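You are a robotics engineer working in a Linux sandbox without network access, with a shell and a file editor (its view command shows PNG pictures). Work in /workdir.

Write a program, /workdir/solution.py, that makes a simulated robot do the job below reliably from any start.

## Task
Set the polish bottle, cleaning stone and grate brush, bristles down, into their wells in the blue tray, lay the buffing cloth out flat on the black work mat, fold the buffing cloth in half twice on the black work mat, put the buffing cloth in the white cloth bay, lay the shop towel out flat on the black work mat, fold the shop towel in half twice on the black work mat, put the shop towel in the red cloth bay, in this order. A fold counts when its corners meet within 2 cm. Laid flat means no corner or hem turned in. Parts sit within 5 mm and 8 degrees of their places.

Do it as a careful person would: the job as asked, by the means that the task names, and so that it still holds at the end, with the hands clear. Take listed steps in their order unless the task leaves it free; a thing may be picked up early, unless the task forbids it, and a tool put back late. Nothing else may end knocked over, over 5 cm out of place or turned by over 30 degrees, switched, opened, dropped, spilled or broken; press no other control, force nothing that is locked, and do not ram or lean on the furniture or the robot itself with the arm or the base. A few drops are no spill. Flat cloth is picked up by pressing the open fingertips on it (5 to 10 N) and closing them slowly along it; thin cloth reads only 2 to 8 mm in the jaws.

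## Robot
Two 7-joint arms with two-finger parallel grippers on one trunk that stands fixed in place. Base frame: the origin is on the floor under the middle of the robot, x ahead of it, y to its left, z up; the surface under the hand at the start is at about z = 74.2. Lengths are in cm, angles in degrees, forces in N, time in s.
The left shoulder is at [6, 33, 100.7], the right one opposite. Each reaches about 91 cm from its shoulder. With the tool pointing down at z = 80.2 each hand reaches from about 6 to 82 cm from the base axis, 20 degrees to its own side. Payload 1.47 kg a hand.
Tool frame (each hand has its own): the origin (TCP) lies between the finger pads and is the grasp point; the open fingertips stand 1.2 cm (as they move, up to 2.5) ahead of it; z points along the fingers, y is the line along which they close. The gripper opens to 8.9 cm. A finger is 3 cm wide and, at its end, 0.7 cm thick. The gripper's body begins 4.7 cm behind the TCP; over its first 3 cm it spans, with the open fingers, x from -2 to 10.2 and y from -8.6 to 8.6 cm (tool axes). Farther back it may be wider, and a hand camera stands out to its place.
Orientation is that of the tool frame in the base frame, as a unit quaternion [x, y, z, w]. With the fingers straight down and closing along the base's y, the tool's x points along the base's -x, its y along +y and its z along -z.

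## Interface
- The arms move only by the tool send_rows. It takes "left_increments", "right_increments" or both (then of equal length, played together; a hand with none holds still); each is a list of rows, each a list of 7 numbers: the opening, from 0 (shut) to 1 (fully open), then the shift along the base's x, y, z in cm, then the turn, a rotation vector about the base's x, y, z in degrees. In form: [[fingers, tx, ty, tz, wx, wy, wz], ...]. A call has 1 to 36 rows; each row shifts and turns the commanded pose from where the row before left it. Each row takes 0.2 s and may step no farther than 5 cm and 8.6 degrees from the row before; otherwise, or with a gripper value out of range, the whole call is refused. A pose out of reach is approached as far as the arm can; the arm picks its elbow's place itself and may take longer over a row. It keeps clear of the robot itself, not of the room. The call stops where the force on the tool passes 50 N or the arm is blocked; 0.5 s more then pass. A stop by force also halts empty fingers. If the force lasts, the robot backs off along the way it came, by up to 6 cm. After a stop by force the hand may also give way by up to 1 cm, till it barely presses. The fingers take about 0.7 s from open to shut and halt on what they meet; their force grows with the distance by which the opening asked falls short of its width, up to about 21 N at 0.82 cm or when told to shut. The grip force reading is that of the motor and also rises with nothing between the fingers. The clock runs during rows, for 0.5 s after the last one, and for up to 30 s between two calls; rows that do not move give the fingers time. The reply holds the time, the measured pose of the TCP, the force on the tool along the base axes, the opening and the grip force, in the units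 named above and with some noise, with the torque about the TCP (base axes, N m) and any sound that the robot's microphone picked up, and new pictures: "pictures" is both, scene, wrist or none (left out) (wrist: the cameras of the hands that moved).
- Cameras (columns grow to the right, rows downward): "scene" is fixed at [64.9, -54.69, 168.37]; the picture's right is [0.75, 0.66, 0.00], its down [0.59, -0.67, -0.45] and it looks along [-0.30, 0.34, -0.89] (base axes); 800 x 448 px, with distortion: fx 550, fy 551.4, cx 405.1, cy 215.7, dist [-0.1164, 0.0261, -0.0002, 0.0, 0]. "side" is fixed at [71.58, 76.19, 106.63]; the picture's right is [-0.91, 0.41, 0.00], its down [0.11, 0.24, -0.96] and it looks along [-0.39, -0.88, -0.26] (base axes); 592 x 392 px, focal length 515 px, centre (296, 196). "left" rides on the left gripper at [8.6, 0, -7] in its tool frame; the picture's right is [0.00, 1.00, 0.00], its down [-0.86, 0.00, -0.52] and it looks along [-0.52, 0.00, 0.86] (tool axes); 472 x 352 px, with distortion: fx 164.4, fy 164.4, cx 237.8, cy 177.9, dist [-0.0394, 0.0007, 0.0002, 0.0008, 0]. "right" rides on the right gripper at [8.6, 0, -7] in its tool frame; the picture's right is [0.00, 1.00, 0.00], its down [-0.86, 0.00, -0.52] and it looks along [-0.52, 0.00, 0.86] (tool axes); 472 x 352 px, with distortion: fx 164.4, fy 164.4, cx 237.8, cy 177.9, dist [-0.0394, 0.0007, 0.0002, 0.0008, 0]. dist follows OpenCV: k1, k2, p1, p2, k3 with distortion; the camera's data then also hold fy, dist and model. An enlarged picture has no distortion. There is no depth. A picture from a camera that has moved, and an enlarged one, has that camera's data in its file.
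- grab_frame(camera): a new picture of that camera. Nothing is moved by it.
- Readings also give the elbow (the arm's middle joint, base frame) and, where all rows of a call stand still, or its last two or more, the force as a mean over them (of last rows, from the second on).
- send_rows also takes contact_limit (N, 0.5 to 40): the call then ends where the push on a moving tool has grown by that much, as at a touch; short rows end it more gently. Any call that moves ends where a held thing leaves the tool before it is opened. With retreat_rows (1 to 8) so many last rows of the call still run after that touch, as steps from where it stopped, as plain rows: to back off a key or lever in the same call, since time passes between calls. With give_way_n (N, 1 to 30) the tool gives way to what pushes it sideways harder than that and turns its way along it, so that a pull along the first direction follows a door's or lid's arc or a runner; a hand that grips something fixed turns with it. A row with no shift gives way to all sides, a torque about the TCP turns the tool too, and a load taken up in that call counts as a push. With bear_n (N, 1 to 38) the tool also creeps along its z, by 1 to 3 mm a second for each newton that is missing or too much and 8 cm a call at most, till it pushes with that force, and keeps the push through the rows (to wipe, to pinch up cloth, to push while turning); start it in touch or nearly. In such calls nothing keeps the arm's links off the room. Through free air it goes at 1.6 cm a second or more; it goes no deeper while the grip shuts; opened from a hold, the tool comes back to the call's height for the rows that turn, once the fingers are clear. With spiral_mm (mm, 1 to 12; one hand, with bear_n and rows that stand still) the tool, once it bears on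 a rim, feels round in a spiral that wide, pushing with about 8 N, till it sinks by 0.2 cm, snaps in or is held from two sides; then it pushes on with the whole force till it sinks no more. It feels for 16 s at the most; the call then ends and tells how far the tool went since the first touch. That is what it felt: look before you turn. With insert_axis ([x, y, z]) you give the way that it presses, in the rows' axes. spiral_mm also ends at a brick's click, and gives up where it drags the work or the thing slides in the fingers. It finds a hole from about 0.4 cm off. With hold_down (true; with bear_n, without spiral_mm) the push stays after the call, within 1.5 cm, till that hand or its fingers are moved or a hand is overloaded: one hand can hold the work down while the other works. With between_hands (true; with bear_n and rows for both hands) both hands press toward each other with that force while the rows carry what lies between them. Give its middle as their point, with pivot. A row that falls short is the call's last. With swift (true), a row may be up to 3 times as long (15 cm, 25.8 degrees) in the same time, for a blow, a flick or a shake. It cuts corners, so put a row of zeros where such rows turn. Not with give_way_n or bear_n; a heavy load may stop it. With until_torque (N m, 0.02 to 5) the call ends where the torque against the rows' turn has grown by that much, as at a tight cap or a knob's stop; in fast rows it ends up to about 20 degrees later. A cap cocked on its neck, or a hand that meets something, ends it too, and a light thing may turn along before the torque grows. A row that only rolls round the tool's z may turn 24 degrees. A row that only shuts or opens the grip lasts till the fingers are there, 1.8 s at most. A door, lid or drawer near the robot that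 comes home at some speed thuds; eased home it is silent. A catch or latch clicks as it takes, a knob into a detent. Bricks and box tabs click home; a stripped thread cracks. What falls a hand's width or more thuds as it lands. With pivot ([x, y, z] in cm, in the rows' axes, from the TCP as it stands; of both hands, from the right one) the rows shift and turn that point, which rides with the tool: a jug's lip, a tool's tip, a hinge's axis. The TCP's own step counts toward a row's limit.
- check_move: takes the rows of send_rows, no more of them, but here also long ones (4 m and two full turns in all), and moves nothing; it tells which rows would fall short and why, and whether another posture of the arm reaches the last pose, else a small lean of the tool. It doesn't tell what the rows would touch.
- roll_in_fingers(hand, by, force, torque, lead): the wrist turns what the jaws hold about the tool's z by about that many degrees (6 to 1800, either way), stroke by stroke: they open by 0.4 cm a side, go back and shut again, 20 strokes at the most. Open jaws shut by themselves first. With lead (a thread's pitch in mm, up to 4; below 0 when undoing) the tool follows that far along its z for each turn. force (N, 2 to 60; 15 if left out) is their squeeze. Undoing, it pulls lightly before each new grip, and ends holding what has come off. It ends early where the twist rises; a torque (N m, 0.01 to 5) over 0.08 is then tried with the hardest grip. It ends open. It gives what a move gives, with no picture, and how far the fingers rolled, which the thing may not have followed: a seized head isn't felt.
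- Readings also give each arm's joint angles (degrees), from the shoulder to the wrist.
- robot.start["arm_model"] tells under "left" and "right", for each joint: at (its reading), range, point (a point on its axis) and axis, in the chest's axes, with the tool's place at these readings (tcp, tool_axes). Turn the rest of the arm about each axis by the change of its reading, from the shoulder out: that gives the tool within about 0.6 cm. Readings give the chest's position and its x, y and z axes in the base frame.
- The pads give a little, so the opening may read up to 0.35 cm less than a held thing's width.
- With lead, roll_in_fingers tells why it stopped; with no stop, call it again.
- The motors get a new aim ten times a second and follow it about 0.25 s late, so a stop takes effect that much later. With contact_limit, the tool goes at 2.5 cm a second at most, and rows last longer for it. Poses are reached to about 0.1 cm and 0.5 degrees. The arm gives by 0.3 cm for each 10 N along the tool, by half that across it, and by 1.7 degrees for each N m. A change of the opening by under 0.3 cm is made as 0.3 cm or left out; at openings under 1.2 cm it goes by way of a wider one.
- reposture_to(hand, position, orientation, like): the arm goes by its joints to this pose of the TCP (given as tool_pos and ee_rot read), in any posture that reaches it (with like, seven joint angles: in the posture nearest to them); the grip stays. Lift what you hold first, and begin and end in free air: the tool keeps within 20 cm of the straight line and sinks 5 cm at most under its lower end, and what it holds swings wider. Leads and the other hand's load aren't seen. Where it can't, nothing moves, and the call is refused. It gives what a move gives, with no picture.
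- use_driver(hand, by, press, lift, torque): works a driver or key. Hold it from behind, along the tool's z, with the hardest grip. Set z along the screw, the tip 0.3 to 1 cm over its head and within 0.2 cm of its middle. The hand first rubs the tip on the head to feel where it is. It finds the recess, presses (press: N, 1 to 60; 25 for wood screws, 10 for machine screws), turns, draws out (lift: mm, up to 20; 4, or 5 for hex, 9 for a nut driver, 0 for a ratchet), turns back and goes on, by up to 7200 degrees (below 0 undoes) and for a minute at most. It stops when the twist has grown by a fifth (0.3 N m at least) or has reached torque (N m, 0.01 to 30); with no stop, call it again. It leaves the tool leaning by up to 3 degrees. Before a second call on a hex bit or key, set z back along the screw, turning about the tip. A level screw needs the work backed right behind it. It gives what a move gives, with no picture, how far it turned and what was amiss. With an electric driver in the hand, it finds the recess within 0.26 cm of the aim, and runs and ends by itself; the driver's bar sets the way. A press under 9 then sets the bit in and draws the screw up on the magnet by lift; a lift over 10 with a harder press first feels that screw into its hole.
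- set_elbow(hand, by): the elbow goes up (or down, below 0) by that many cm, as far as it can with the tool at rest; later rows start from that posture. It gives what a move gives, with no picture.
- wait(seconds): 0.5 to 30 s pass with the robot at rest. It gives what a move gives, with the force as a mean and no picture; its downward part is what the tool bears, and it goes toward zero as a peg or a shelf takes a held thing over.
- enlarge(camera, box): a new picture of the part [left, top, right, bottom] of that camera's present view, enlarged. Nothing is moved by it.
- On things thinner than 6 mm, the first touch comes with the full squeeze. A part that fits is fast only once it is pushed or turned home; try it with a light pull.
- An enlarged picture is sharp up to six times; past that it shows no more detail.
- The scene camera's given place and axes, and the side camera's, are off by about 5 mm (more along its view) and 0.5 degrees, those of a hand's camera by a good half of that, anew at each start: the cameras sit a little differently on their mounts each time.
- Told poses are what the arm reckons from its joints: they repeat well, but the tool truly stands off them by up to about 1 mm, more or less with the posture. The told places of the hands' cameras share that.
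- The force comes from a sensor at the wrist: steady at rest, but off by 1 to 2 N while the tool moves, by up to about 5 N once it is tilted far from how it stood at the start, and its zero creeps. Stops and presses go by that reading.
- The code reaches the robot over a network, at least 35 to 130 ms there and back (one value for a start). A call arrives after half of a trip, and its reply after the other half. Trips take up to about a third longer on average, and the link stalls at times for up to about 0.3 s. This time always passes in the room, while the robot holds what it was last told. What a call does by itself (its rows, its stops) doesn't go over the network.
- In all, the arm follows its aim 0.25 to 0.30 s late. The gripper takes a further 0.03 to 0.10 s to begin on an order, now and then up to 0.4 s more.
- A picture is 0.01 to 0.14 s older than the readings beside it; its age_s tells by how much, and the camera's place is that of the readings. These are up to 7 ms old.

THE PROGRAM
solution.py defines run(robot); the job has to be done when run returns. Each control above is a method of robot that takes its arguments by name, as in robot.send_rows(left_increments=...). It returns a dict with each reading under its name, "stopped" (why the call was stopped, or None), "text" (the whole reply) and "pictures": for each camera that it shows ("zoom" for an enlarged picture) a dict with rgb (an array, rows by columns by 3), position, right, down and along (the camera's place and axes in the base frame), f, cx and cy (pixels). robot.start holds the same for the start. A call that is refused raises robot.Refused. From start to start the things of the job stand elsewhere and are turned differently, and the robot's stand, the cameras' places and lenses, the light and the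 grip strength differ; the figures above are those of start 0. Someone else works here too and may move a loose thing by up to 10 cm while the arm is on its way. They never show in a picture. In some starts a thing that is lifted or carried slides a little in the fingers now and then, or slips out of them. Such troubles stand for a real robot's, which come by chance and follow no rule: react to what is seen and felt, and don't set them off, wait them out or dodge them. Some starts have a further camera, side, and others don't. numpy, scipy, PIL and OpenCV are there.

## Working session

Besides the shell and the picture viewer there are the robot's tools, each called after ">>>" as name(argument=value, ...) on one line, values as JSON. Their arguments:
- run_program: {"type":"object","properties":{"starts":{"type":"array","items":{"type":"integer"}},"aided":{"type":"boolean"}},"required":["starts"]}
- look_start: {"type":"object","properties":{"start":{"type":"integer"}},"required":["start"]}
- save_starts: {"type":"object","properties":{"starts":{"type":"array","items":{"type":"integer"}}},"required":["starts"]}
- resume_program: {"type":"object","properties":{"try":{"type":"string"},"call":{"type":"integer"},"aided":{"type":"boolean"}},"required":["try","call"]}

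Start 0 reads:
time_s: 0.0
left_tool_pos: [44.24, 13.6, 103.87]
left_ee_rot: [0.0, 1.0, 0.0, 0.0]
left_ft_force: [0.0, 0.0, 0.0]
left_wrist_torque: [0.0, 0.0, 0.0]
left_opening: 8.9
left_gripper_force: 0.1
left_joint angles: [46.1, -10.3, -17.6, 115.7, -3.2, 74.2, -150.4]
left_elbow: [6.88, 34.3, 130.4]
right_tool_pos: [41.26, -20.97, 106.85]
right_ee_rot: [0.0, 1.0, -0.001, 0.0]
right_ft_force: [0.0, 0.0, 0.0]
right_wrist_torque: [0.0, 0.0, 0.0]
right_opening: 8.9
right_gripper_force: 0.0
right_joint angles: [79.3, -33.1, -45.4, 119.7, -23.1, 85.3, -139.1]
right_elbow: [7.3, -46.39, 127.31]
chest position: [0.01, -0.0, 100.7]
chest axes: [[1.0, 0.0, 0.0], [0.0, 1.0, 0.0], [0.0, 0.0, 1.0]]
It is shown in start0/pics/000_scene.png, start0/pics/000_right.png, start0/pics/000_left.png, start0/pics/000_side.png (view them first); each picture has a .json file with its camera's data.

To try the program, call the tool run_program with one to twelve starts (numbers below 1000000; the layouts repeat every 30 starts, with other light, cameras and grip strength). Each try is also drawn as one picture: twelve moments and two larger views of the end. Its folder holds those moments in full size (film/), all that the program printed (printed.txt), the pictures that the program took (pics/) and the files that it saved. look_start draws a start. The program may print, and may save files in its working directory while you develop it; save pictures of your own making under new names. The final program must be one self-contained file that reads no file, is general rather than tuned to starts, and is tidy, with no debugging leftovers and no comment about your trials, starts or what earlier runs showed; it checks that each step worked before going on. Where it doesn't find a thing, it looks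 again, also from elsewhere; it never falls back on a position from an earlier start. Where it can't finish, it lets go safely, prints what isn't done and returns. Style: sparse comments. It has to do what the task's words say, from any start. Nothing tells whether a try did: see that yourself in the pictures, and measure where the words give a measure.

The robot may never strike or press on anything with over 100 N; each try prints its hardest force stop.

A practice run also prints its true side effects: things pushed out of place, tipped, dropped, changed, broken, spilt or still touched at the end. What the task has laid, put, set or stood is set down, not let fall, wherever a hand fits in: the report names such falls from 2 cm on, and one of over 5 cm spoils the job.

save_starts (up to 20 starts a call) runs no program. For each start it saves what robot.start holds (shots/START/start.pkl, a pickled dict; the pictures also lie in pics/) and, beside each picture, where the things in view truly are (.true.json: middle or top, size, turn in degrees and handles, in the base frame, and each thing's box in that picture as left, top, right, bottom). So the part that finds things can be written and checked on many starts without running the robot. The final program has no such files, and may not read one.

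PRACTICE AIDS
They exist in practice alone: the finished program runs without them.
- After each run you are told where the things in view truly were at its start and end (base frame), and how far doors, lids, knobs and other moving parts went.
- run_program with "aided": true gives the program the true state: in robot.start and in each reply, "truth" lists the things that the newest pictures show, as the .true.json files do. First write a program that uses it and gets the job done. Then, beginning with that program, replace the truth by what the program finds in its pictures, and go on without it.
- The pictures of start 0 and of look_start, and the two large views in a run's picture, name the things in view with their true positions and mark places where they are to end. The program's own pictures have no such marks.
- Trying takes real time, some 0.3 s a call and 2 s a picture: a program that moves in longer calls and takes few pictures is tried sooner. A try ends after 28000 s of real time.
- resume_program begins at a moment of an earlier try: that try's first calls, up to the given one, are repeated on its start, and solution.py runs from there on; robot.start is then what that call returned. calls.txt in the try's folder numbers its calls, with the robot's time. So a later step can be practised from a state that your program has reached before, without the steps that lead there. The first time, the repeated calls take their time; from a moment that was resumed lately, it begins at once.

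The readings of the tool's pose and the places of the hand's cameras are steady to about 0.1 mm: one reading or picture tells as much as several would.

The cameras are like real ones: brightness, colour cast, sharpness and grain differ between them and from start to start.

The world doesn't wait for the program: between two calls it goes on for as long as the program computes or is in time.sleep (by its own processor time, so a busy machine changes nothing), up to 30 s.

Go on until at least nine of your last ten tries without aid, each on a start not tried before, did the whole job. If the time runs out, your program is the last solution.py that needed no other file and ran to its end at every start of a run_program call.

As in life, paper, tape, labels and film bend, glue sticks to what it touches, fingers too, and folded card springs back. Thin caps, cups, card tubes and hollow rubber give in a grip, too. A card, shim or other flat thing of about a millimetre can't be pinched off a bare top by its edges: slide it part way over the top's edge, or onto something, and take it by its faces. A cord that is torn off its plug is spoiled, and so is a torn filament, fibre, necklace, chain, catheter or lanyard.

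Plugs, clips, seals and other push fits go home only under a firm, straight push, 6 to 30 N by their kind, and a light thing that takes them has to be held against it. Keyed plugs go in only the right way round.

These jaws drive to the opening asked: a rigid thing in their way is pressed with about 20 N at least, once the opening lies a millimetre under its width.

```bash
cd /workdir; ls -laR . | head -50; nproc; free -g; python3 -c "import numpy, scipy, cv2, PIL; print(numpy.__version__, scipy.__version__, cv2.__version__, PIL.__version__)"; python3 --version
```

```text
.:
total 16
drwxr-xr-x  4 agent agent 4096 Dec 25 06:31 .
drwxr-xr-x 22 root  root  4096 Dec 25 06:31 ..
drwxr-xr-x  2 agent agent 4096 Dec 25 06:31 pics
drwxr-xr-x  3 agent agent 4096 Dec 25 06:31 start0

./pics:
total 8
drwxr-xr-x 2 agent agent 4096 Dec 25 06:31 .
drwxr-xr-x 4 agent agent 4096 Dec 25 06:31 ..

./start0:
total 12
drwxr-xr-x 3 agent agent 4096 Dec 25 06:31 .
drwxr-xr-x 4 agent agent 4096 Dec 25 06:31 ..
drwxr-xr-x 2 agent agent 4096 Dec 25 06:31 pics

./start0/pics:
total 1356
drwxr-xr-x 2 agent agent   4096 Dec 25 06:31 .
drwxr-xr-x 3 agent agent   4096 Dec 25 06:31 ..
-rw-r--r-- 1 agent agent    273 Jan  1  1970 000_left.json
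-rw-r--r-- 1 agent agent 246159 Jan  1  1970 000_left.png
-rw-r--r-- 1 agent agent    274 Jan  1  1970 000_right.json
-rw-r--r-- 1 agent agent 261522 Jan  1  1970 000_right.png
-rw-r--r-- 1 agent agent    270 Jan  1  1970 000_scene.json
-rw-r--r-- 1 agent agent 539749 Jan  1  1970 000_scene.png
-rw-r--r-- 1 agent agent    196 Jan  1  1970 000_side.json
-rw-r--r-- 1 agent agent 309500 Jan  1  1970 000_side.png
2
               total        used        free      shared  buff/cache   available
Mem:               3           0           3           0           0           3
Swap:              0           0           0
2.3.5 1.16.1 4.12.0 12.3.0
Python 3.13.15
```

View /workdir/start0/pics/000_scene.png

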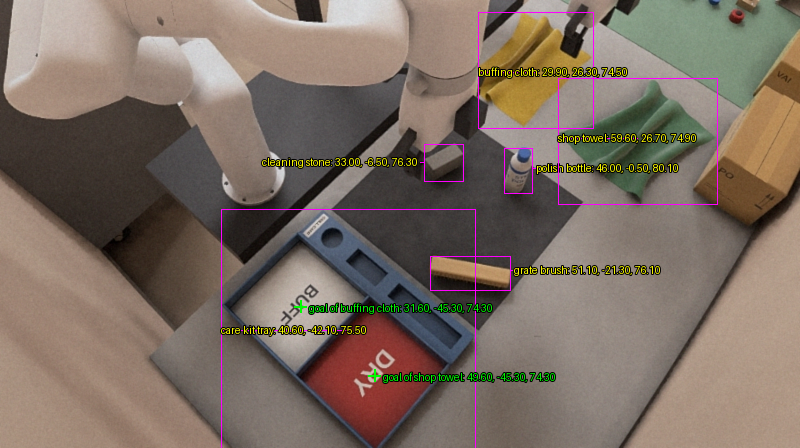

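View /workdir/start0/pics/000_right.png

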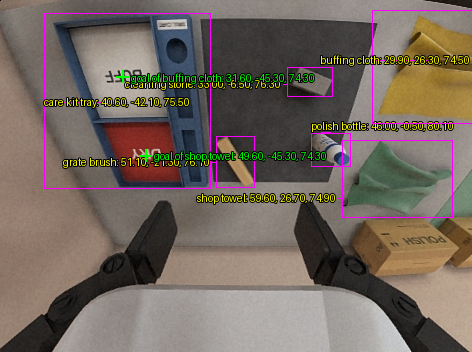

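View /workdir/start0/pics/000_left.png

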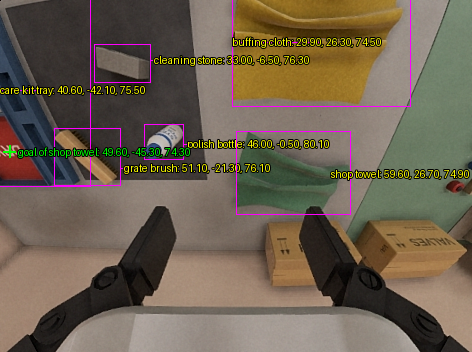

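View /workdir/start0/pics/000_side.png

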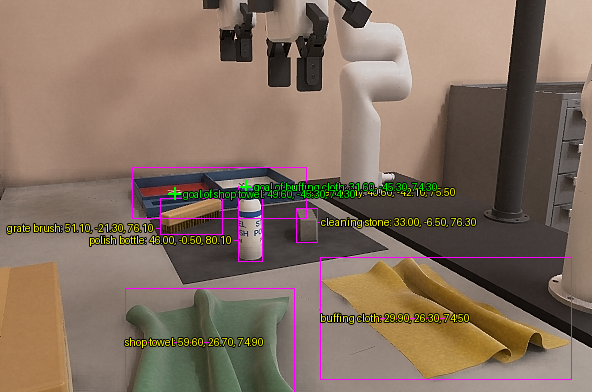

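>>> save_starts(starts=[0,1,2,3,4,5,6,7,8,9,10,11,12,13,14,15,16,17,18,19])

```text
shots/0: start.pkl, pics/000_scene.true.json, pics/000_right.true.json, pics/000_left.true.json, pics/000_side.true.json
shots/1: start.pkl, pics/000_scene.true.json, pics/000_right.true.json, pics/000_left.true.json, pics/000_side.true.json
shots/2: start.pkl, pics/000_scene.true.json, pics/000_right.true.json, pics/000_left.true.json, pics/000_side.true.json
shots/3: start.pkl, pics/000_scene.true.json, pics/000_right.true.json, pics/000_left.true.json, pics/000_side.true.json
shots/4: start.pkl, pics/000_scene.true.json, pics/000_right.true.json, pics/000_left.true.json, pics/000_side.true.json
shots/5: start.pkl, pics/000_scene.true.json, pics/000_right.true.json, pics/000_left.true.json, pics/000_side.true.json
shots/6: start.pkl, pics/000_scene.true.json, pics/000_right.true.json, pics/000_left.true.json, pics/000_side.true.json
shots/7: start.pkl, pics/000_scene.true.json, pics/000_right.true.json, pics/000_left.true.json, pics/000_side.true.json
shots/8: start.pkl, pics/000_scene.true.json, pics/000_right.true.json, pics/000_left.true.json, pics/000_side.true.json
shots/9: start.pkl, pics/000_scene.true.json, pics/000_right.true.json, pics/000_left.true.json, pics/000_side.true.json
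shots/10: start.pkl, pics/000_scene.true.json, pics/000_right.true.json, pics/000_left.true.json, pics/000_side.true.json
shots/11: start.pkl, pics/000_scene.true.json, pics/000_right.true.json, pics/000_left.true.json, pics/000_side.true.json
shots/12: start.pkl, pics/000_scene.true.json, pics/000_right.true.json, pics/000_left.true.json, pics/000_side.true.json
shots/13: start.pkl, pics/000_scene.true.json, pics/000_right.true.json, pics/000_left.true.json, pics/000_side.true.json
shots/14: start.pkl, pics/000_scene.true.json, pics/000_right.true.json, pics/000_left.true.json, pics/000_side.true.json
shots/15: start.pkl, pics/000_scene.true.json, pics/000_right.true.json, pics/000_left.true.json, pics/000_side.true.json
shots/16: start.pkl, pics/000_scene.true.json, pics/000_right.true.json, pics/000_left.true.json, pics/000_side.true.json
shots/17: start.pkl, pics/000_scene.true.json, pics/000_right.true.json, pics/000_left.true.json, pics/000_side.true.json
shots/18: start.pkl, pics/000_scene.true.json, pics/000_right.true.json, pics/000_left.true.json, pics/000_side.true.json
shots/19: start.pkl, pics/000_scene.true.json, pics/000_right.true.json, pics/000_left.true.json, pics/000_side.true.json
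```

```bash
cd /workdir; cat start0/pics/*.json
```

```text
{"position": [35.51, 13.58, 110.83], "right": [-0.0002, 1.0, -0.0003], "down": [0.8558, 0.0003, 0.5173], "along": [0.5173, -0.0002, -0.8558], "f": 164.4, "cx": 237.8, "cy": 177.9, "fy": 164.4, "dist": [-0.0394, 0.0007, 0.0002, 0.0008, 0], "model": "radial", "age_s": 0.038}{"position": [32.63, -20.96, 113.78], "right": [-0.0012, 1.0, -0.0021], "down": [0.8553, 0.0022, 0.5181], "along": [0.5181, -0.0012, -0.8553], "f": 164.4, "cx": 237.8, "cy": 177.9, "fy": 164.4, "dist": [-0.0394, 0.0007, 0.0002, 0.0008, 0], "model": "radial", "age_s": 0.036}{"position": [64.9, -54.69, 168.37], "right": [0.7469, 0.6649, 0.0], "down": [0.594, -0.6673, -0.4492], "along": [-0.2987, 0.3356, -0.8934], "f": 550.0, "cx": 405.1, "cy": 215.7, "fy": 551.4, "dist": [-0.1164, 0.0261, -0.0002, 0.0, 0], "model": "radial", "age_s": 0.038}{"position": [71.58, 76.19, 106.63], "right": [-0.9141, 0.4055, 0.0], "down": [0.1069, 0.2411, -0.9646], "along": [-0.3911, -0.8817, -0.2637], "f": 514.7, "cx": 296.0, "cy": 196.0, "age_s": 0.035}
```

>>> save_starts(starts=[20,21,22,23,24,25,26,27,28,29])

```text
shots/20: start.pkl, pics/000_scene.true.json, pics/000_right.true.json, pics/000_left.true.json, pics/000_side.true.json
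shots/21: start.pkl, pics/000_scene.true.json, pics/000_right.true.json, pics/000_left.true.json, pics/000_side.true.json
shots/22: start.pkl, pics/000_scene.true.json, pics/000_right.true.json, pics/000_left.true.json, pics/000_side.true.json
shots/23: start.pkl, pics/000_scene.true.json, pics/000_right.true.json, pics/000_left.true.json, pics/000_side.true.json
shots/24: start.pkl, pics/000_scene.true.json, pics/000_right.true.json, pics/000_left.true.json, pics/000_side.true.json
shots/25: start.pkl, pics/000_scene.true.json, pics/000_right.true.json, pics/000_left.true.json, pics/000_side.true.json
shots/26: start.pkl, pics/000_scene.true.json, pics/000_right.true.json, pics/000_left.true.json, pics/000_side.true.json
shots/27: start.pkl, pics/000_scene.true.json, pics/000_right.true.json, pics/000_left.true.json, pics/000_side.true.json
shots/28: start.pkl, pics/000_scene.true.json, pics/000_right.true.json, pics/000_left.true.json, pics/000_side.true.json
shots/29: start.pkl, pics/000_scene.true.json, pics/000_right.true.json, pics/000_left.true.json, pics/000_side.true.json
```

```bash
cd /workdir; ls shots/0 shots/0/pics; cat shots/0/pics/000_scene.true.json; echo; python3 -c "
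import pickle
d=pickle.load(open('shots/0/start.pkl','rb'))
for k,v in d.items():
    if k=='pictures':
        for c,p in v.items(): print(c,{a:(b if a!='rgb' else b.shape) for a,b in p.items()})
    else: print(k,repr(v))
"
```

```text
shots/0:
pics
start.pkl

shots/0/pics:
000_left.json
000_left.png
000_left.true.json
000_right.json
000_right.png
000_right.true.json
000_scene.json
000_scene.png
000_scene.true.json
000_side.json
000_side.png
000_side.true.json
{"time_s": 0.0, "things": [{"name": "polish bottle", "centre": [46.0, -0.5, 80.1], "size": [3.8, 3.8, 11.9], "yaw": 168.0, "tilt": 0, "foot_top_z": [74.2, 86.1], "box": [504, 148, 532, 193]}, {"name": "cleaning stone", "centre": [33.0, -6.5, 76.3], "size": [3.1, 7.1, 4.2], "yaw": -17.0, "tilt": 0, "foot_top_z": [74.2, 78.4], "box": [424, 144, 463, 181]}, {"name": "grate brush", "centre": [51.1, -21.3, 76.1], "size": [2.9, 14.1, 3.8], "yaw": -60.0, "tilt": 0, "foot_top_z": [74.2, 78.0], "box": [430, 256, 510, 290]}, {"name": "buffing cloth", "centre": [29.9, 26.3, 74.5], "corners": [[40.0, 38.9, 74.1], [19.6, 39.8, 74.1], [20.8, 13.5, 74.1], [39.4, 12.4, 74.1]], "top_z": 76.7, "own_corners": [[19.6, 39.8, 74.1], [20.8, 13.5, 74.1], [39.4, 12.4, 74.1], [40.0, 38.9, 74.1]], "lies_open": 0.64, "box": [478, 12, 593, 128]}, {"name": "black work mat", "top": [40.6, -11.1, 74.2], "size": [33.6, 36.0], "yaw": -90.0}, {"name": "white cloth bay", "top": [31.6, -45.3, 74.3], "size": [18.0, 17.6], "yaw": -90.0}, {"name": "shop towel", "centre": [59.6, 26.7, 74.9], "corners": [[53.7, 40.7, 75.2], [45.8, 15.9, 74.2], [67.5, 12.9, 74.1], [72.2, 38.2, 74.1]], "top_z": 77.6, "own_corners": [[54.1, 40.9, 74.1], [45.8, 15.9, 74.2], [67.5, 12.9, 74.1], [72.2, 38.2, 74.1]], "lies_open": 0.61, "box": [558, 78, 717, 204]}, {"name": "red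 cloth bay", "top": [49.6, -45.3, 74.3], "size": [18.0, 17.6], "yaw": -90.0}, {"name": "care kit tray", "centre": [40.6, -42.1, 75.5], "size": [25.2, 36.4, 3.0], "yaw": -90.0, "tilt": 0, "foot_top_z": [74.0, 77.0], "box": [221, 209, 475, 454]}]}
stopped None
text 'time_s: 0.0\nleft_tool_pos: [44.24, 13.6, 103.87]\nleft_ee_rot: [0.0, 1.0, 0.0, 0.0]\nleft_ft_force: [0.0, 0.0, 0.0]\nleft_wrist_torque: [0.0, 0.0, 0.0]\nleft_opening: 8.9\nleft_gripper_force: 0.1\nleft_joint angles: [46.1, -10.3, -17.6, 115.7, -3.2, 74.2, -150.4]\nleft_elbow: [6.88, 34.3, 130.4]\nright_tool_pos: [41.26, -20.97, 106.85]\nright_ee_rot: [0.0, 1.0, -0.001, 0.0]\nright_ft_force: [0.0, 0.0, 0.0]\nright_wrist_torque: [0.0, 0.0, 0.0]\nright_opening: 8.9\nright_gripper_force: 0.0\nright_joint angles: [79.3, -33.1, -45.4, 119.7, -23.1, 85.3, -139.1]\nright_elbow: [7.3, -46.39, 127.31]\nchest position: [0.01, -0.0, 100.7]\nchest axes: [[1.0, 0.0, 0.0], [0.0, 1.0, 0.0], [0.0, 0.0, 1.0]]'
time_s 0.0
left_tool_pos [44.24, 13.6, 103.87]
left_ee_rot [0.0, 1.0, 0.0, 0.0]
left_ft_force [0.0, 0.0, 0.0]
left_wrist_torque [0.0, 0.0, 0.0]
left_opening 8.9
left_gripper_force 0.1
left_joint angles [46.1, -10.3, -17.6, 115.7, -3.2, 74.2, -150.4]
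left_elbow [6.88, 34.3, 130.4]
right_tool_pos [41.26, -20.97, 106.85]
right_ee_rot [0.0, 1.0, -0.001, 0.0]
right_ft_force [0.0, 0.0, 0.0]
right_wrist_torque [0.0, 0.0, 0.0]
right_opening 8.9
right_gripper_force 0.0
right_joint angles [79.3, -33.1, -45.4, 119.7, -23.1, 85.3, -139.1]
right_elbow [7.3, -46.39, 127.31]
chest position [0.01, -0.0, 100.7]
chest axes [[1.0, 0.0, 0.0], [0.0, 1.0, 0.0], [0.0, 0.0, 1.0]]
scene {'position': array([ 64.9 , -54.69, 168.37]), 'right': array([0.7469, 0.6649, 0.    ]), 'down': array([ 0.594 , -0.6673, -0.4492]), 'along': array([-0.2987,  0.3356, -0.8934]), 'f': 550.0, 'cx': 405.1, 'cy': 215.7, 'fy': 551.4, 'dist': array([-0.1164,  0.0261, -0.0002,  0.    ,  0.    ]), 'model': 'radial', 'age_s': 0.038, 'rgb': (448, 800, 3)}
right {'position': array([ 32.63, -20.96, 113.78]), 'right': array([-0.0012,  1.    , -0.0021]), 'down': array([0.8553, 0.0022, 0.5181]), 'along': array([ 0.5181, -0.0012, -0.8553]), 'f': 164.4, 'cx': 237.8, 'cy': 177.9, 'fy': 164.4, 'dist': array([-0.0394,  0.0007,  0.0002,  0.0008,  0.    ]), 'model': 'radial', 'age_s': 0.036, 'rgb': (352, 472, 3)}
left {'position': array([ 35.51,  13.58, 110.83]), 'right': array([-2.e-04,  1.e+00, -3.e-04]), 'down': array([8.558e-01, 3.000e-04, 5.173e-01]), 'along': array([ 5.173e-01, -2.000e-04, -8.558e-01]), 'f': 164.4, 'cx': 237.8, 'cy': 177.9, 'fy': 164.4, 'dist': array([-0.0394,  0.0007,  0.0002,  0.0008,  0.    ]), 'model': 'radial', 'age_s': 0.038, 'rgb': (352, 472, 3)}
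side {'position': array([ 71.58,  76.19, 106.63]), 'right': array([-0.9141,  0.4055,  0.    ]), 'down': array([ 0.1069,  0.2411, -0.9646]), 'along': array([-0.3911, -0.8817, -0.2637]), 'f': 514.7, 'cx': 296.0, 'cy': 196.0, 'age_s': 0.035, 'rgb': (392, 592, 3)}
arm_model {'left': {'at': [46.09, -10.28, -17.61, 115.67, -3.21, 74.16, -150.4], 'range': [[-175.0, 175.0], [-116.0, 118.0], [-175.0, 175.0], [-3.0, 181.0], [-175.0, 175.0], [-95.0, 178.0], [-175.0, 175.0]], 'point': [[6.0, 33.0, 0.0], [6.0, 33.0, 0.0], [2.37, 36.77, 28.83], [6.93, 34.32, 29.72], [37.63, 17.37, 27.82], [37.63, 17.37, 27.82], [44.23, 13.61, 18.12]], 'axis': [[0.0, 0.0, -1.0], [0.7204, 0.6935, 0.0], [0.1237, -0.1285, -0.984], [0.4802, 0.8755, -0.054], [-0.8363, 0.4755, 0.273], [0.4943, 0.8693, -0.0002], [0.0002, 0.0001, 1.0]], 'slides': [False, False, False, False, False, False, False], 'tcp': [44.23, 13.61, 3.14], 'tool_axes': [[-1.0, 0.0003, 0.0002], [0.0003, 1.0, -0.0001], [-0.0002, -0.0001, -1.0]]}, 'right': {'at': [79.34, -33.1, -45.45, 119.71, -23.09, 85.34, -139.09], 'range': [[-175.0, 175.0], [-116.0, 118.0], [-175.0, 175.0], [-3.0, 181.0], [-175.0, 175.0], [-95.0, 178.0], [-175.0, 175.0]], 'point': [[6.0, -33.0, 0.0], [6.0, -33.0, 0.0], [3.04, -48.73, 24.54], [7.29, -46.38, 26.56], [35.5, -25.91, 30.85], [35.5, -25.91, 30.85], [41.24, -20.95, 21.14]], 'axis': [[0.0, 0.0, 1.0], [-0.9828, 0.1849, 0.0], [-0.101, -0.5367, 0.8377], [-0.5791, 0.7164, 0.3892], [0.7527, 0.6532, -0.0823], [-0.6555, 0.7552, -0.0018], [0.0003, -0.0021, -1.0]], 'slides': [False, False, False, False, False, False, False], 'tcp': [41.24, -20.98, 6.16], 'tool_axes': [[-1.0, -0.0008, -0.0003], [-0.0008, 1.0, -0.0021], [0.0003, -0.0021, -1.0]]}}
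```

```bash
cd /workdir; mkdir -p dev view; cat > dev/summ.py <<'E'
import pickle, json, numpy as np
for s in range(30):
    d=pickle.load(open(f'shots/{s}/start.pkl','rb'))
    T={}
    for c in d['pictures']:
        for t in json.load(open(f'shots/{s}/pics/000_{c}.true.json'))['things']: T[t['name']]=t
    print('=====',s,list(d['pictures']),d['left_tool_pos'],d['right_tool_pos'],d['chest position'],np.round(d['pictures']['scene']['position'],0), d['pictures']['scene']['rgb'].shape, d['arm_model']['left']['point'][0])
    for n,t in T.items():
        print('  ',n,{k:v for k,v in t.items() if k not in('name','box','corners')})
E
python3 dev/summ.py | head -160
```

```text
===== 0 ['scene', 'right', 'left', 'side'] [44.24, 13.6, 103.87] [41.26, -20.97, 106.85] [0.01, -0.0, 100.7] [ 65. -55. 168.] (448, 800, 3) [6.0, 33.0, 0.0]
   polish bottle {'centre': [46.0, -0.5, 80.1], 'size': [3.8, 3.8, 11.9], 'yaw': 168.0, 'tilt': 0, 'foot_top_z': [74.2, 86.1]}
   cleaning stone {'centre': [33.0, -6.5, 76.3], 'size': [3.1, 7.1, 4.2], 'yaw': -17.0, 'tilt': 0, 'foot_top_z': [74.2, 78.4]}
   grate brush {'centre': [51.1, -21.3, 76.1], 'size': [2.9, 14.1, 3.8], 'yaw': -60.0, 'tilt': 0, 'foot_top_z': [74.2, 78.0]}
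   buffing cloth {'centre': [29.9, 26.3, 74.5], 'top_z': 76.7, 'own_corners': [[19.6, 39.8, 74.1], [20.8, 13.5, 74.1], [39.4, 12.4, 74.1], [40.0, 38.9, 74.1]], 'lies_open': 0.64}
   black work mat {'top': [40.6, -11.1, 74.2], 'size': [33.6, 36.0], 'yaw': -90.0}
   white cloth bay {'top': [31.6, -45.3, 74.3], 'size': [18.0, 17.6], 'yaw': -90.0}
   shop towel {'centre': [59.6, 26.7, 74.9], 'top_z': 77.6, 'own_corners': [[54.1, 40.9, 74.1], [45.8, 15.9, 74.2], [67.5, 12.9, 74.1], [72.2, 38.2, 74.1]], 'lies_open': 0.61}
   red cloth bay {'top': [49.6, -45.3, 74.3], 'size': [18.0, 17.6], 'yaw': -90.0}
   care kit tray {'centre': [40.6, -42.1, 75.5], 'size': [25.2, 36.4, 3.0], 'yaw': -90.0, 'tilt': 0, 'foot_top_z': [74.0, 77.0]}
===== 1 ['scene', 'right', 'left', 'side'] [46.35, 28.66, 97.98] [43.75, -15.31, 100.17] [-0.01, -0.01, 100.71] [ 42. 146. 179.] (448, 800, 3) [6.0, 33.0, 0.0]
   polish bottle {'centre': [43.7, 3.0, 80.1], 'size': [3.8, 3.8, 11.9], 'yaw': -26.0, 'tilt': 0, 'foot_top_z': [74.2, 86.1]}
   cleaning stone {'centre': [37.0, -5.3, 76.3], 'size': [3.1, 7.1, 4.2], 'yaw': 163.0, 'tilt': 0, 'foot_top_z': [74.2, 78.4]}
   grate brush {'centre': [52.6, -4.1, 76.1], 'size': [2.9, 14.1, 3.8], 'yaw': 173.0, 'tilt': 0, 'foot_top_z': [74.2, 78.0]}
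   buffing cloth {'centre': [30.0, 30.7, 74.5], 'top_z': 76.8, 'own_corners': [[19.8, 44.4, 74.1], [20.4, 18.2, 74.1], [39.2, 16.7, 74.1], [40.4, 42.9, 74.1]], 'lies_open': 0.64}
   black work mat {'top': [40.6, -1.1, 74.2], 'size': [33.6, 36.0], 'yaw': -90.0}
   white cloth bay {'top': [31.6, -35.3, 74.3], 'size': [18.0, 17.6], 'yaw': -90.0}
   shop towel {'centre': [53.9, 38.5, 74.8], 'top_z': 77.0, 'own_corners': [[45.8, 51.4, 74.1], [42.3, 25.4, 74.1], [64.4, 26.4, 74.1], [64.1, 52.2, 74.1]], 'lies_open': 0.61}
   red cloth bay {'top': [49.6, -35.3, 74.3], 'size': [18.0, 17.6], 'yaw': -90.0}
   care kit tray {'centre': [40.6, -32.1, 75.5], 'size': [25.2, 36.4, 3.0], 'yaw': -90.0, 'tilt': 0, 'foot_top_z': [74.0, 77.0]}
   polish carton {'centre': [80.2, 44.1, 80.5], 'size': [22.0, 13.0, 13.0], 'yaw': -88.0, 'tilt': 0, 'foot_top_z': [74.0, 87.0]}
===== 2 ['scene', 'right', 'left', 'side'] [37.94, 26.55, 106.96] [38.08, -9.1, 106.17] [0.01, 0.0, 100.7] [ 80.  61. 157.] (448, 800, 3) [6.0, 33.0, 0.0]
   polish bottle {'centre': [43.4, 13.4, 80.1], 'size': [3.8, 3.8, 11.9], 'yaw': 151.0, 'tilt': 0, 'foot_top_z': [74.2, 86.1]}
   cleaning stone {'centre': [55.3, 2.2, 76.3], 'size': [3.1, 7.1, 4.2], 'yaw': -63.0, 'tilt': 0, 'foot_top_z': [74.2, 78.4]}
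   grate brush {'centre': [44.3, -4.5, 76.1], 'size': [2.9, 14.1, 3.8], 'yaw': -144.0, 'tilt': 0, 'foot_top_z': [74.2, 78.0]}
   buffing cloth {'centre': [35.1, 41.8, 74.6], 'top_z': 76.9, 'own_corners': [[25.0, 55.5, 74.1], [25.4, 29.5, 74.1], [44.5, 28.0, 74.1], [45.3, 54.0, 74.1]], 'lies_open': 0.62}
   black work mat {'top': [45.6, 3.9, 74.2], 'size': [33.6, 36.0], 'yaw': -90.0}
   white cloth bay {'top': [36.6, -30.3, 74.3], 'size': [18.0, 17.6], 'yaw': -90.0}
   shop towel {'centre': [65.0, 41.6, 74.8], 'top_z': 76.9, 'own_corners': [[55.4, 53.5, 74.1], [55.0, 27.3, 74.2], [76.9, 30.8, 74.1], [73.5, 56.4, 74.1]], 'lies_open': 0.61}
   red cloth bay {'top': [54.6, -30.3, 74.3], 'size': [18.0, 17.6], 'yaw': -90.0}
   care kit tray {'centre': [45.6, -27.1, 75.5], 'size': [25.2, 36.4, 3.0], 'yaw': -90.0, 'tilt': 0, 'foot_top_z': [74.0, 77.0]}
===== 3 ['scene', 'right', 'left', 'side'] [42.26, 19.0, 101.25] [43.04, -17.0, 100.64] [0.01, -0.01, 100.69] [ 84.  76. 191.] (448, 800, 3) [6.0, 33.0, 0.0]
   polish bottle {'centre': [64.3, -3.0, 80.1], 'size': [3.8, 3.8, 11.9], 'yaw': 178.0, 'tilt': 0, 'foot_top_z': [74.2, 86.1]}
   cleaning stone {'centre': [56.7, 7.2, 76.3], 'size': [3.1, 7.1, 4.2], 'yaw': 52.0, 'tilt': 0, 'foot_top_z': [74.2, 78.4]}
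   grate brush {'centre': [49.4, -6.0, 76.1], 'size': [2.9, 14.1, 3.8], 'yaw': 103.0, 'tilt': 0, 'foot_top_z': [74.2, 78.0]}
   buffing cloth {'centre': [47.0, 32.6, 74.6], 'top_z': 76.9, 'own_corners': [[36.5, 46.2, 74.1], [38.3, 19.6, 74.1], [56.9, 19.1, 74.1], [56.5, 45.3, 74.1]], 'lies_open': 0.62}
   black work mat {'top': [55.6, -1.1, 74.2], 'size': [33.6, 36.0], 'yaw': -90.0}
   white cloth bay {'top': [46.6, -35.3, 74.3], 'size': [18.0, 17.6], 'yaw': -90.0}
   shop towel {'centre': [73.2, 37.6, 74.8], 'top_z': 76.9, 'own_corners': [[62.5, 48.4, 74.1], [64.8, 22.3, 74.1], [86.0, 28.1, 74.1], [80.1, 53.2, 74.1]], 'lies_open': 0.61}
   red cloth bay {'top': [64.6, -35.3, 74.3], 'size': [18.0, 17.6], 'yaw': -90.0}
   care kit tray {'centre': [55.6, -32.1, 75.5], 'size': [25.2, 36.4, 3.0], 'yaw': -90.0, 'tilt': 0, 'foot_top_z': [74.0, 77.0]}
===== 4 ['scene', 'right', 'left', 'side'] [37.95, 9.41, 105.84] [44.54, -25.47, 107.16] [0.01, 0.0, 100.7] [ 67.  56. 157.] (448, 800, 3) [6.0, 33.0, 0.0]
   polish bottle {'centre': [56.8, -22.2, 80.1], 'size': [3.8, 3.8, 11.9], 'yaw': -102.0, 'tilt': 0, 'foot_top_z': [74.2, 86.1]}
   cleaning stone {'centre': [62.2, -15.7, 76.3], 'size': [3.1, 7.1, 4.2], 'yaw': 70.0, 'tilt': 0, 'foot_top_z': [74.2, 78.4]}
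   grate brush {'centre': [44.0, -12.4, 76.1], 'size': [2.9, 14.1, 3.8], 'yaw': -144.0, 'tilt': 0, 'foot_top_z': [74.2, 78.0]}
   buffing cloth {'centre': [40.4, 25.0, 74.6], 'top_z': 76.9, 'own_corners': [[29.4, 38.0, 74.1], [31.9, 11.9, 74.1], [50.7, 11.8, 74.1], [49.8, 37.8, 74.1]], 'lies_open': 0.62}
   black work mat {'top': [50.6, -11.1, 74.2], 'size': [33.6, 36.0], 'yaw': -90.0}
   white cloth bay {'top': [41.6, -45.3, 74.3], 'size': [18.0, 17.6], 'yaw': -90.0}
   shop towel {'centre': [66.2, 22.2, 74.8], 'top_z': 77.1, 'own_corners': [[58.3, 35.3, 74.1], [54.2, 9.5, 74.2], [76.5, 10.0, 74.1], [76.7, 35.6, 74.1]], 'lies_open': 0.61}
   red cloth bay {'top': [59.6, -45.3, 74.3], 'size': [18.0, 17.6], 'yaw': -90.0}
   care kit tray {'centre': [50.6, -42.1, 75.5], 'size': [25.2, 36.4, 3.0], 'yaw': -90.0, 'tilt': 0, 'foot_top_z': [74.0, 77.0]}
===== 5 ['scene', 'right', 'left', 'side'] [42.36, 18.69, 108.05] [42.46, -18.54, 108.32] [-0.0, -0.0, 100.7] [ 75.  37. 166.] (448, 800, 3) [6.0, 33.0, 0.0]
   polish bottle {'centre': [43.4, 4.6, 80.1], 'size': [3.8, 3.8, 11.9], 'yaw': 37.0, 'tilt': 0, 'foot_top_z': [74.2, 86.1]}
   cleaning stone {'centre': [28.2, -13.1, 76.3], 'size': [3.1, 7.1, 4.2], 'yaw': -147.0, 'tilt': 0, 'foot_top_z': [74.2, 78.4]}
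   grate brush {'centre': [45.6, -7.5, 76.1], 'size': [2.9, 14.1, 3.8], 'yaw': 125.0, 'tilt': 0, 'foot_top_z': [74.2, 78.0]}
   buffing cloth {'centre': [30.2, 28.8, 74.6], 'top_z': 76.9, 'own_corners': [[19.6, 42.2, 74.1], [21.3, 15.9, 74.1], [40.1, 15.3, 74.1], [39.9, 41.4, 74.1]], 'lies_open': 0.63}
   black work mat {'top': [40.6, -6.1, 74.2], 'size': [33.6, 36.0], 'yaw': -90.0}
   white cloth bay {'top': [31.6, -40.3, 74.3], 'size': [18.0, 17.6], 'yaw': -90.0}
   shop towel {'centre': [58.7, 27.5, 74.8], 'top_z': 77.0, 'own_corners': [[49.0, 39.3, 74.1], [48.8, 13.2, 74.1], [70.7, 16.9, 74.1], [67.1, 42.4, 74.1]], 'lies_open': 0.6}
   red cloth bay {'top': [49.6, -40.3, 74.3], 'size': [18.0, 17.6], 'yaw': -90.0}
   care kit tray {'centre': [40.6, -37.1, 75.5], 'size': [25.2, 36.4, 3.0], 'yaw': -90.0, 'tilt': 0, 'foot_top_z': [74.0, 77.0]}
===== 6 ['scene', 'right', 'left', 'side'] [42.95, 17.17, 100.21] [41.94, -19.6, 105.22] [-0.01, 0.03, 100.7] [ 46.  97. 165.] (448, 800, 3) [6.0, 33.0, 0.0]
   polish bottle {'centre': [50.9, -1.6, 80.1], 'size': [3.8, 3.8, 11.9], 'yaw': -151.0, 'tilt': 0, 'foot_top_z': [74.2, 86.1]}
   cleaning stone {'centre': [47.1, -19.4, 76.3], 'size': [3.1, 7.1, 4.2], 'yaw': -10.0, 'tilt': 0, 'foot_top_z': [74.2, 78.4]}
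   grate brush {'centre': [39.1, -3.9, 76.1], 'size': [2.9, 14.1, 3.8], 'yaw': 59.0, 'tilt': 0, 'foot_top_z': [74.2, 78.0]}
   buffing cloth {'centre': [29.2, 23.2, 74.6], 'top_z': 77.0, 'own_corners': [[18.3, 36.4, 74.1], [20.6, 10.1, 74.1], [39.4, 9.9, 74.1], [38.6, 36.0, 74.1]], 'lies_open': 0.63}
   black work mat {'top': [40.6, -11.1, 74.2], 'size': [33.6, 36.0], 'yaw': -90.0}
   white cloth bay {'top': [31.6, -45.3, 74.3], 'size': [18.0, 17.6], 'yaw': -90.0}
   shop towel {'centre': [55.6, 21.7, 74.9], 'top_z': 77.7, 'own_corners': [[47.1, 34.4, 74.1], [44.2, 8.4, 74.1], [66.5, 10.0, 74.1], [65.4, 35.6, 74.1]], 'lies_open': 0.61}
   red cloth bay {'top': [49.6, -45.3, 74.3], 'size': [18.0, 17.6], 'yaw': -90.0}
   care kit tray {'centre': [40.6, -42.1, 75.5], 'size': [25.2, 36.4, 3.0], 'yaw': -90.0, 'tilt': 0, 'foot_top_z': [74.0, 77.0]}
===== 7 ['scene', 'right', 'left', 'side'] [42.93, 17.31, 102.98] [42.48, -18.35, 105.09] [0.0, 0.0, 100.71] [ 83.  63. 138.] (448, 800, 3) [6.0, 33.0, 0.0]
   polish bottle {'centre': [64.0, -5.3, 80.1], 'size': [3.8, 3.8, 11.9], 'yaw': 24.0, 'tilt': 0, 'foot_top_z': [74.2, 86.1]}
   cleaning stone {'centre': [53.5, -17.0, 76.3], 'size': [3.1, 7.1, 4.2], 'yaw': -14.0, 'tilt': 0, 'foot_top_z': [74.2, 78.4]}
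   grate brush {'centre': [48.7, 1.5, 76.1], 'size': [2.9, 14.1, 3.8], 'yaw': 29.0, 'tilt': 0, 'foot_top_z': [74.2, 78.0]}
   buffing cloth {'centre': [42.0, 22.6, 74.6], 'top_z': 76.9, 'own_corners': [[31.5, 36.2, 74.1], [33.3, 9.6, 74.1], [51.9, 9.1, 74.1], [51.5, 35.3, 74.1]], 'lies_open': 0.62}
   black work mat {'top': [50.6, -11.1, 74.2], 'size': [33.6, 36.0], 'yaw': -90.0}
   white cloth bay {'top': [41.6, -45.3, 74.3], 'size': [18.0, 17.6], 'yaw': -90.0}
   shop towel {'centre': [67.4, 27.7, 74.8], 'top_z': 76.9, 'own_corners': [[61.5, 41.7, 74.1], [54.0, 16.5, 74.2], [75.7, 14.1, 74.1], [79.5, 39.6, 74.1]], 'lies_open': 0.61}
   red cloth bay {'top': [59.6, -45.3, 74.3], 'size': [18.0, 17.6], 'yaw': -90.0}
   care kit tray {'centre': [50.6, -42.1, 75.5], 'size': [25.2, 36.4, 3.0], 'yaw': -90.0, 'tilt': 0, 'foot_top_z': [74.0, 77.0]}
===== 8 ['scene', 'right', 'left', 'side'] [43.82, 14.96, 101.48] [39.27, -24.46, 105.19] [0.0, 0.0, 100.68] [ 45.  74. 136.] (448, 800, 3) [6.0, 33.0, 0.0]
   polish bottle {'centre': [54.2, -4.1, 80.1], 'size': [3.8, 3.8, 11.9], 'yaw': 105.0, 'tilt': 0, 'foot_top_z': [74.2, 86.1]}
   cleaning stone {'centre': [52.4, -17.3, 76.3], 'size': [3.1, 7.1, 4.2], 'yaw': -41.0, 'tilt': 0, 'foot_top_z': [74.2, 78.4]}
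   grate brush {'centre': [35.8, -12.0, 76.1], 'size': [2.9, 14.1, 3.8], 'yaw': 14.0, 'tilt': 0, 'foot_top_z': [74.2, 78.0]}
   buffing cloth {'centre': [37.0, 22.6, 74.6], 'top_z': 76.9, 'own_corners': [[26.5, 36.2, 74.1], [28.3, 9.6, 74.1], [46.9, 9.1, 74.1], [46.5, 35.3, 74.1]], 'lies_open': 0.62}
   black work mat {'top': [45.6, -11.1, 74.2], 'size': [33.6, 36.0], 'yaw': -90.0}
   white cloth bay {'top': [36.6, -45.3, 74.3], 'size': [18.0, 17.6], 'yaw': -90.0}
   shop towel {'centre': [62.3, 23.3, 74.9], 'top_z': 77.6, 'own_corners': [[54.3, 36.2, 74.1], [50.6, 10.3, 74.2], [72.7, 11.2, 74.1], [72.6, 36.9, 74.1]], 'lies_open': 0.61}
   red cloth bay {'top': [54.6, -45.3, 74.3], 'size': [18.0, 17.6], 'yaw': -90.0}
   care kit tray {'centre': [45.6, -42.1, 75.5], 'size': [25.2, 36.4, 3.0], 'yaw': -90.0, 'tilt': 0, 'foot_top_z': [74.0, 77.0]}
===== 9 ['scene', 'right', 'left', 'side'] [44.28, 37.61, 107.5] [39.02, -2.79, 105.99] [0.01, -0.0, 100.71] [ 21. 116. 158.] (448, 800, 3) [6.0, 33.0, 0.0]
   polish bottle {'centre': [46.0, 8.9, 80.1], 'size': [3.8, 3.8, 11.9], 'yaw': 34.0, 'tilt': 0, 'foot_top_z': [74.2, 86.1]}
   cleaning stone {'centre': [59.8, 9.8, 76.3], 'size': [3.1, 7.1, 4.2], 'yaw': 100.0, 'tilt': 0, 'foot_top_z': [74.2, 78.4]}
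   grate brush {'centre': [42.6, -1.7, 76.1], 'size': [2.9, 14.1, 3.8], 'yaw': 109.0, 'tilt': 0, 'foot_top_z': [74.2, 78.0]}
   buffing cloth {'centre': [35.0, 39.1, 74.6], 'top_z': 76.9, 'own_corners': [[24.5, 52.5, 74.1], [26.0, 26.3, 74.1], [44.7, 25.4, 74.1], [44.8, 51.5, 74.1]], 'lies_open': 0.62}
   black work mat {'top': [45.6, 3.9, 74.2], 'size': [33.6, 36.0], 'yaw': -90.0}
   white cloth bay {'top': [36.6, -30.3, 74.3], 'size': [18.0, 17.6], 'yaw': -90.0}
   shop towel {'centre': [61.6, 38.3, 74.8], 'top_z': 76.8, 'own_corners': [[51.3, 49.6, 74.1], [52.5, 23.3, 74.2], [74.0, 28.2, 74.1], [69.1, 53.6, 74.1]], 'lies_open': 0.6}
   red cloth bay {'top': [54.6, -30.3, 74.3], 'size': [18.0, 17.6], 'yaw': -90.0}
   care kit tray {'centre': [45.6, -27.1, 75.5], 'size': [25.2, 36.4, 3.0], 'yaw': -90.0, 'tilt': 0, 'foot_top_z': [74.0, 77.0]}
===== 10 ['scene', 'right', 'left', 'side'] [38.88, 25.17, 108.67] [43.0, -17.16, 105.04] [0.0, -0.02, 100.71] [ 63.  58. 166.] (448, 800, 3) [6.0, 33.0, 0.0]
   polish bottle {'centre': [54.4, -2.2, 80.1], 'size': [3.8, 3.8, 11.9], 'yaw': -38.0, 'tilt': 0, 'foot_top_z': [74.2, 86.1]}
   cleaning stone {'centre': [45.6, -12.7, 76.3], 'size': [3.1, 7.1, 4.2], 'yaw': -79.0, 'tilt': 0, 'foot_top_z': [74.2, 78.4]}
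   grate brush {'centre': [68.0, 2.0, 76.1], 'size': [2.9, 14.1, 3.8], 'yaw': 46.0, 'tilt': 0, 'foot_top_z': [74.2, 78.0]}
   buffing cloth {'centre': [39.8, 32.7, 74.6], 'top_z': 76.9, 'own_corners': [[29.5, 46.2, 74.1], [30.7, 20.0, 74.1], [49.5, 19.0, 74.1], [49.7, 45.1, 74.1]], 'lies_open': 0.63}
   black work mat {'top': [50.6, -1.1, 74.2], 'size': [33.6, 36.0], 'yaw': -90.0}
   white cloth bay {'top': [41.6, -35.3, 74.3], 'size': [18.0, 17.6], 'yaw': -90.0}
   shop towel {'centre': [64.3, 35.2, 74.9], 'top_z': 77.6, 'own_corners': [[55.5, 47.7, 74.1], [53.2, 21.6, 74.2], [75.3, 23.6, 74.1], [73.8, 49.3, 74.1]], 'lies_open': 0.61}
   red cloth bay {'top': [59.6, -35.3, 74.3], 'size': [18.0, 17.6], 'yaw': -90.0}
   care kit tray {'centre': [50.6, -32.1, 75.5], 'size': [25.2, 36.4, 3.0], 'yaw': -90.0, 'tilt': 0, 'foot_top_z': [74.0, 77.0]}
===== 11 ['scene', 'right', 'left', 'side'] [39.4, 24.34, 108.83] [43.69, -15.2, 100.6] [0.01, -0.0, 100.71] [ 49.  80. 144.] (448, 800, 3) [6.0, 33.0, 0.0]
   polish bottle {'centre': [68.6, 0.9, 80.1], 'size': [3.8, 3.8, 11.9], 'yaw': -104.0, 'tilt': 0, 'foot_top_z': [74.2, 86.1]}
   cleaning stone {'centre': [51.9, 8.5, 76.3], 'size': [3.1, 7.1, 4.2], 'yaw': 107.0, 'tilt': 0, 'foot_top_z': [74.2, 78.4]}
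   grate brush {'centre': [43.6, 2.1, 76.1], 'size': [2.9, 14.1, 3.8], 'yaw': -6.0, 'tilt': 0, 'foot_top_z': [74.2, 78.0]}
   buffing cloth {'centre': [47.0, 32.6, 74.6], 'top_z': 76.9, 'own_corners': [[36.5, 46.2, 74.1], [38.3, 19.6, 74.1], [56.9, 19.1, 74.1], [56.5, 45.3, 74.1]], 'lies_open': 0.62}
   black work mat {'top': [55.6, -1.1, 74.2], 'size': [33.6, 36.0], 'yaw': -90.0}
   white cloth bay {'top': [46.6, -35.3, 74.3], 'size': [18.0, 17.6], 'yaw': -90.0}
   shop towel {'centre': [70.9, 32.0, 74.8], 'top_z': 77.0, 'own_corners': [[63.9, 45.5, 74.1], [58.3, 20.0, 74.2], [80.6, 19.3, 74.1], [82.1, 44.9, 74.1]], 'lies_open': 0.61}
   red cloth bay {'top': [64.6, -35.3, 74.3], 'size': [18.0, 17.6], 'yaw': -90.0}
   care kit tray {'centre': [55.6, -32.1, 75.5], 'size': [25.2, 36.4, 3.0], 'yaw': -90.0, 'tilt': 0, 'foot_top_z': [74.0, 77.0]}
===== 12 ['scene', 'right', 'left', 'side'] [38.16, 26.13, 108.81] [43.18, -16.67, 107.59] [-0.01, 0.0, 100.71] [ 86. -39. 166.] (448, 800, 3) [6.0, 33.0, 0.0]
   polish bottle {'centre': [45.2, -6.3, 80.1], 'size': [3.8, 3.8, 11.9], 'yaw': -30.0, 'tilt': 0, 'foot_top_z': [74.2, 86.1]}
   cleaning stone {'centre': [57.0, -1.9, 76.3], 'size': [3.1, 7.1, 4.2], 'yaw': -51.0, 'tilt': 0, 'foot_top_z': [74.2, 78.4]}
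   grate brush {'centre': [59.2, 6.2, 76.1], 'size': [2.9, 14.1, 3.8], 'yaw': 80.0, 'tilt': 0, 'foot_top_z': [74.2, 78.0]}
   buffing cloth {'centre': [39.5, 36.3, 74.6], 'top_z': 77.1, 'own_corners': [[28.9, 49.6, 74.1], [30.6, 23.6, 74.1], [49.4, 22.7, 74.1], [49.2, 48.9, 74.1]], 'lies_open': 0.62}
   black work mat {'top': [50.6, -1.1, 74.2], 'size': [33.6, 36.0], 'yaw': -90.0}
   white cloth bay {'top': [41.6, -35.3, 74.3], 'size': [18.0, 17.6], 'yaw': -90.0}
   shop towel {'centre': [65.6, 35.2, 74.8], 'top_z': 76.9, 'own_corners': [[55.1, 46.2, 74.1], [56.8, 20.1, 74.2], [78.2, 25.4, 74.1], [72.8, 50.6, 74.1]], 'lies_open': 0.6}
   red cloth bay {'top': [59.6, -35.3, 74.3], 'size': [18.0, 17.6], 'yaw': -90.0}
   care kit tray {'centre': [50.6, -32.1, 75.5], 'size': [25.2, 36.4, 3.0], 'yaw': -90.0, 'tilt': 0, 'foot_top_z': [74.0, 77.0]}
===== 13 ['scene', 'right', 'left', 'side'] [37.89, 9.9, 106.17] [43.08, -24.98, 103.09] [-0.01, -0.01, 100.71] [ 61.  71. 139.] (448, 800, 3) [6.0, 33.0, 0.0]
   polish bottle {'centre': [55.4, -18.4, 80.1], 'size': [3.8, 3.8, 11.9], 'yaw': -158.0, 'tilt': 0, 'foot_top_z': [74.2, 86.1]}
   cleaning stone {'centre': [53.7, -7.3, 76.3], 'size': [3.1, 7.1, 4.2], 'yaw': 176.0, 'tilt': 0, 'foot_top_z': [74.2, 78.4]}
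   grate brush {'centre': [38.1, -16.9, 76.1], 'size': [2.9, 14.1, 3.8], 'yaw': 15.0, 'tilt': 0, 'foot_top_z': [74.2, 78.0]}
   buffing cloth {'centre': [39.8, 24.3, 74.6], 'top_z': 77.0, 'own_corners': [[29.1, 37.5, 74.1], [30.9, 11.4, 74.1], [49.6, 10.7, 74.1], [49.6, 36.8, 74.1]], 'lies_open': 0.62}
   black work mat {'top': [50.6, -11.1, 74.2], 'size': [33.6, 36.0], 'yaw': -90.0}
   white cloth bay {'top': [41.6, -45.3, 74.3], 'size': [18.0, 17.6], 'yaw': -90.0}
   shop towel {'centre': [65.2, 25.6, 74.8], 'top_z': 76.9, 'own_corners': [[56.7, 38.3, 74.1], [54.0, 12.2, 74.1], [76.0, 13.8, 74.1], [75.0, 39.5, 74.1]], 'lies_open': 0.61}
   red cloth bay {'top': [59.6, -45.3, 74.3], 'size': [18.0, 17.6], 'yaw': -90.0}
   care kit tray {'centre': [50.6, -42.1, 75.5], 'size': [25.2, 36.4, 3.0], 'yaw': -90.0, 'tilt': 0, 'foot_top_z': [74.0, 77.0]}
===== 14 ['scene', 'right', 'left', 'side'] [49.78, 18.58, 99.06] [41.78, -19.96, 107.74] [-0.0, -0.01, 100.7] [ 82.  66. 142.] (448, 800, 3) [6.0, 33.0, 0.0]
   polish bottle {'centre': [48.1, -0.5, 80.1], 'size': [3.8, 3.8, 11.9], 'yaw': 104.0, 'tilt': 0, 'foot_top_z': [74.2, 86.1]}
   cleaning stone {'centre': [65.7, -17.7, 76.3], 'size': [3.1, 7.1, 4.2], 'yaw': -140.0, 'tilt': 0, 'foot_top_z': [74.2, 78.4]}
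   grate brush {'centre': [50.8, -12.7, 76.1], 'size': [2.9, 14.1, 3.8], 'yaw': -134.0, 'tilt': 0, 'foot_top_z': [74.2, 78.0]}
   buffing cloth {'centre': [42.0, 27.6, 74.6], 'top_z': 76.9, 'own_corners': [[31.5, 41.2, 74.1], [33.3, 14.6, 74.1], [51.9, 14.1, 74.1], [51.5, 40.3, 74.1]], 'lies_open': 0.62}
   black work mat {'top': [50.6, -6.1, 74.2], 'size': [33.6, 36.0], 'yaw': -90.0}
   white cloth bay {'top': [41.6, -40.3, 74.3], 'size': [18.0, 17.6], 'yaw': -90.0}
   shop towel {'centre': [67.3, 32.7, 74.9], 'top_z': 77.6, 'own_corners': [[59.7, 45.9, 74.1], [55.0, 20.2, 74.2], [77.2, 20.3, 74.1], [78.0, 45.9, 74.1]], 'lies_open': 0.61}
   red cloth bay {'top': [59.6, -40.3, 74.3], 'size': [18.0, 17.6], 'yaw': -90.0}
   care kit tray {'centre': [50.6, -37.1, 75.5], 'size': [25.2, 36.4, 3.0], 'yaw': -90.0, 'tilt': 0, 'foot_top_z': [74.0, 77.0]}
===== 15 ['scene', 'right', 'left', 'side'] [39.59, 23.95, 106.39] [45.2, -9.74, 104.56] [-0.01, 0.0, 100.7] [ 82.  77. 187.] (448, 800, 3) [6.0, 33.0, 0.0]
   polish bottle {'centre': [43.8, -10.1, 80.1], 'size': [3.8, 3.8, 11.9], 'yaw': 174.0, 'tilt': 0, 'foot_top_z': [74.2, 86.1]}
   cleaning stone {'centre': [41.4, -3.0, 76.3], 'size': [3.1, 7.1, 4.2], 'yaw': -124.0, 'tilt': 0, 'foot_top_z': [74.2, 78.4]}
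   grate brush {'centre': [55.3, -4.0, 76.1], 'size': [2.9, 14.1, 3.8], 'yaw': -67.0, 'tilt': 0, 'foot_top_z': [74.2, 78.0]}
   buffing cloth {'centre': [35.2, 33.0, 74.6], 'top_z': 76.9, 'own_corners': [[24.3, 46.2, 74.1], [26.6, 19.9, 74.1], [45.3, 19.6, 74.1], [44.7, 45.7, 74.1]], 'lies_open': 0.63}
   black work mat {'top': [45.6, -1.1, 74.2], 'size': [33.6, 36.0], 'yaw': -90.0}
   white cloth bay {'top': [36.6, -35.3, 74.3], 'size': [18.0, 17.6], 'yaw': -90.0}
   shop towel {'centre': [64.2, 35.2, 74.9], 'top_z': 77.6, 'own_corners': [[59.2, 49.6, 74.1], [49.9, 25.0, 74.2], [71.7, 21.1, 74.1], [77.2, 46.3, 74.1]], 'lies_open': 0.61}
   red cloth bay {'top': [54.6, -35.3, 74.3], 'size': [18.0, 17.6], 'yaw': -90.0}Traceback (most recent call last):
  File "/workdir/dev/summ.py", line 9, in <module>
    print('  ',n,{k:v for k,v in t.items() if k not in('name','box','corners')})
    ~~~~~^^^^^^^^^^^^^^^^^^^^^^^^^^^^^^^^^^^^^^^^^^^^^^^^^^^^^^^^^^^^^^^^^^^^^^^
BrokenPipeError: [Errno 32] Broken pipe
```

```bash
cd /workdir; cat > dev/mont.py <<'E'
import pickle, numpy as np, cv2
for b in range(5):
    ims=[]
    for s in range(b*6,b*6+6):
        d=pickle.load(open(f'shots/{s}/start.pkl','rb'))
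        im=d['pictures']['scene']['rgb'][:,:,::-1].copy()
        cv2.putText(im,str(s),(10,30),0,1,(0,255,255),2)
        ims.append(cv2.resize(im,(800,448)))
    cv2.imwrite(f'view/scene{b}.png',np.vstack([np.hstack(ims[i:i+2]) for i in (0,2,4)]))
E
python3 dev/mont.py
```

```text
(no output)
```

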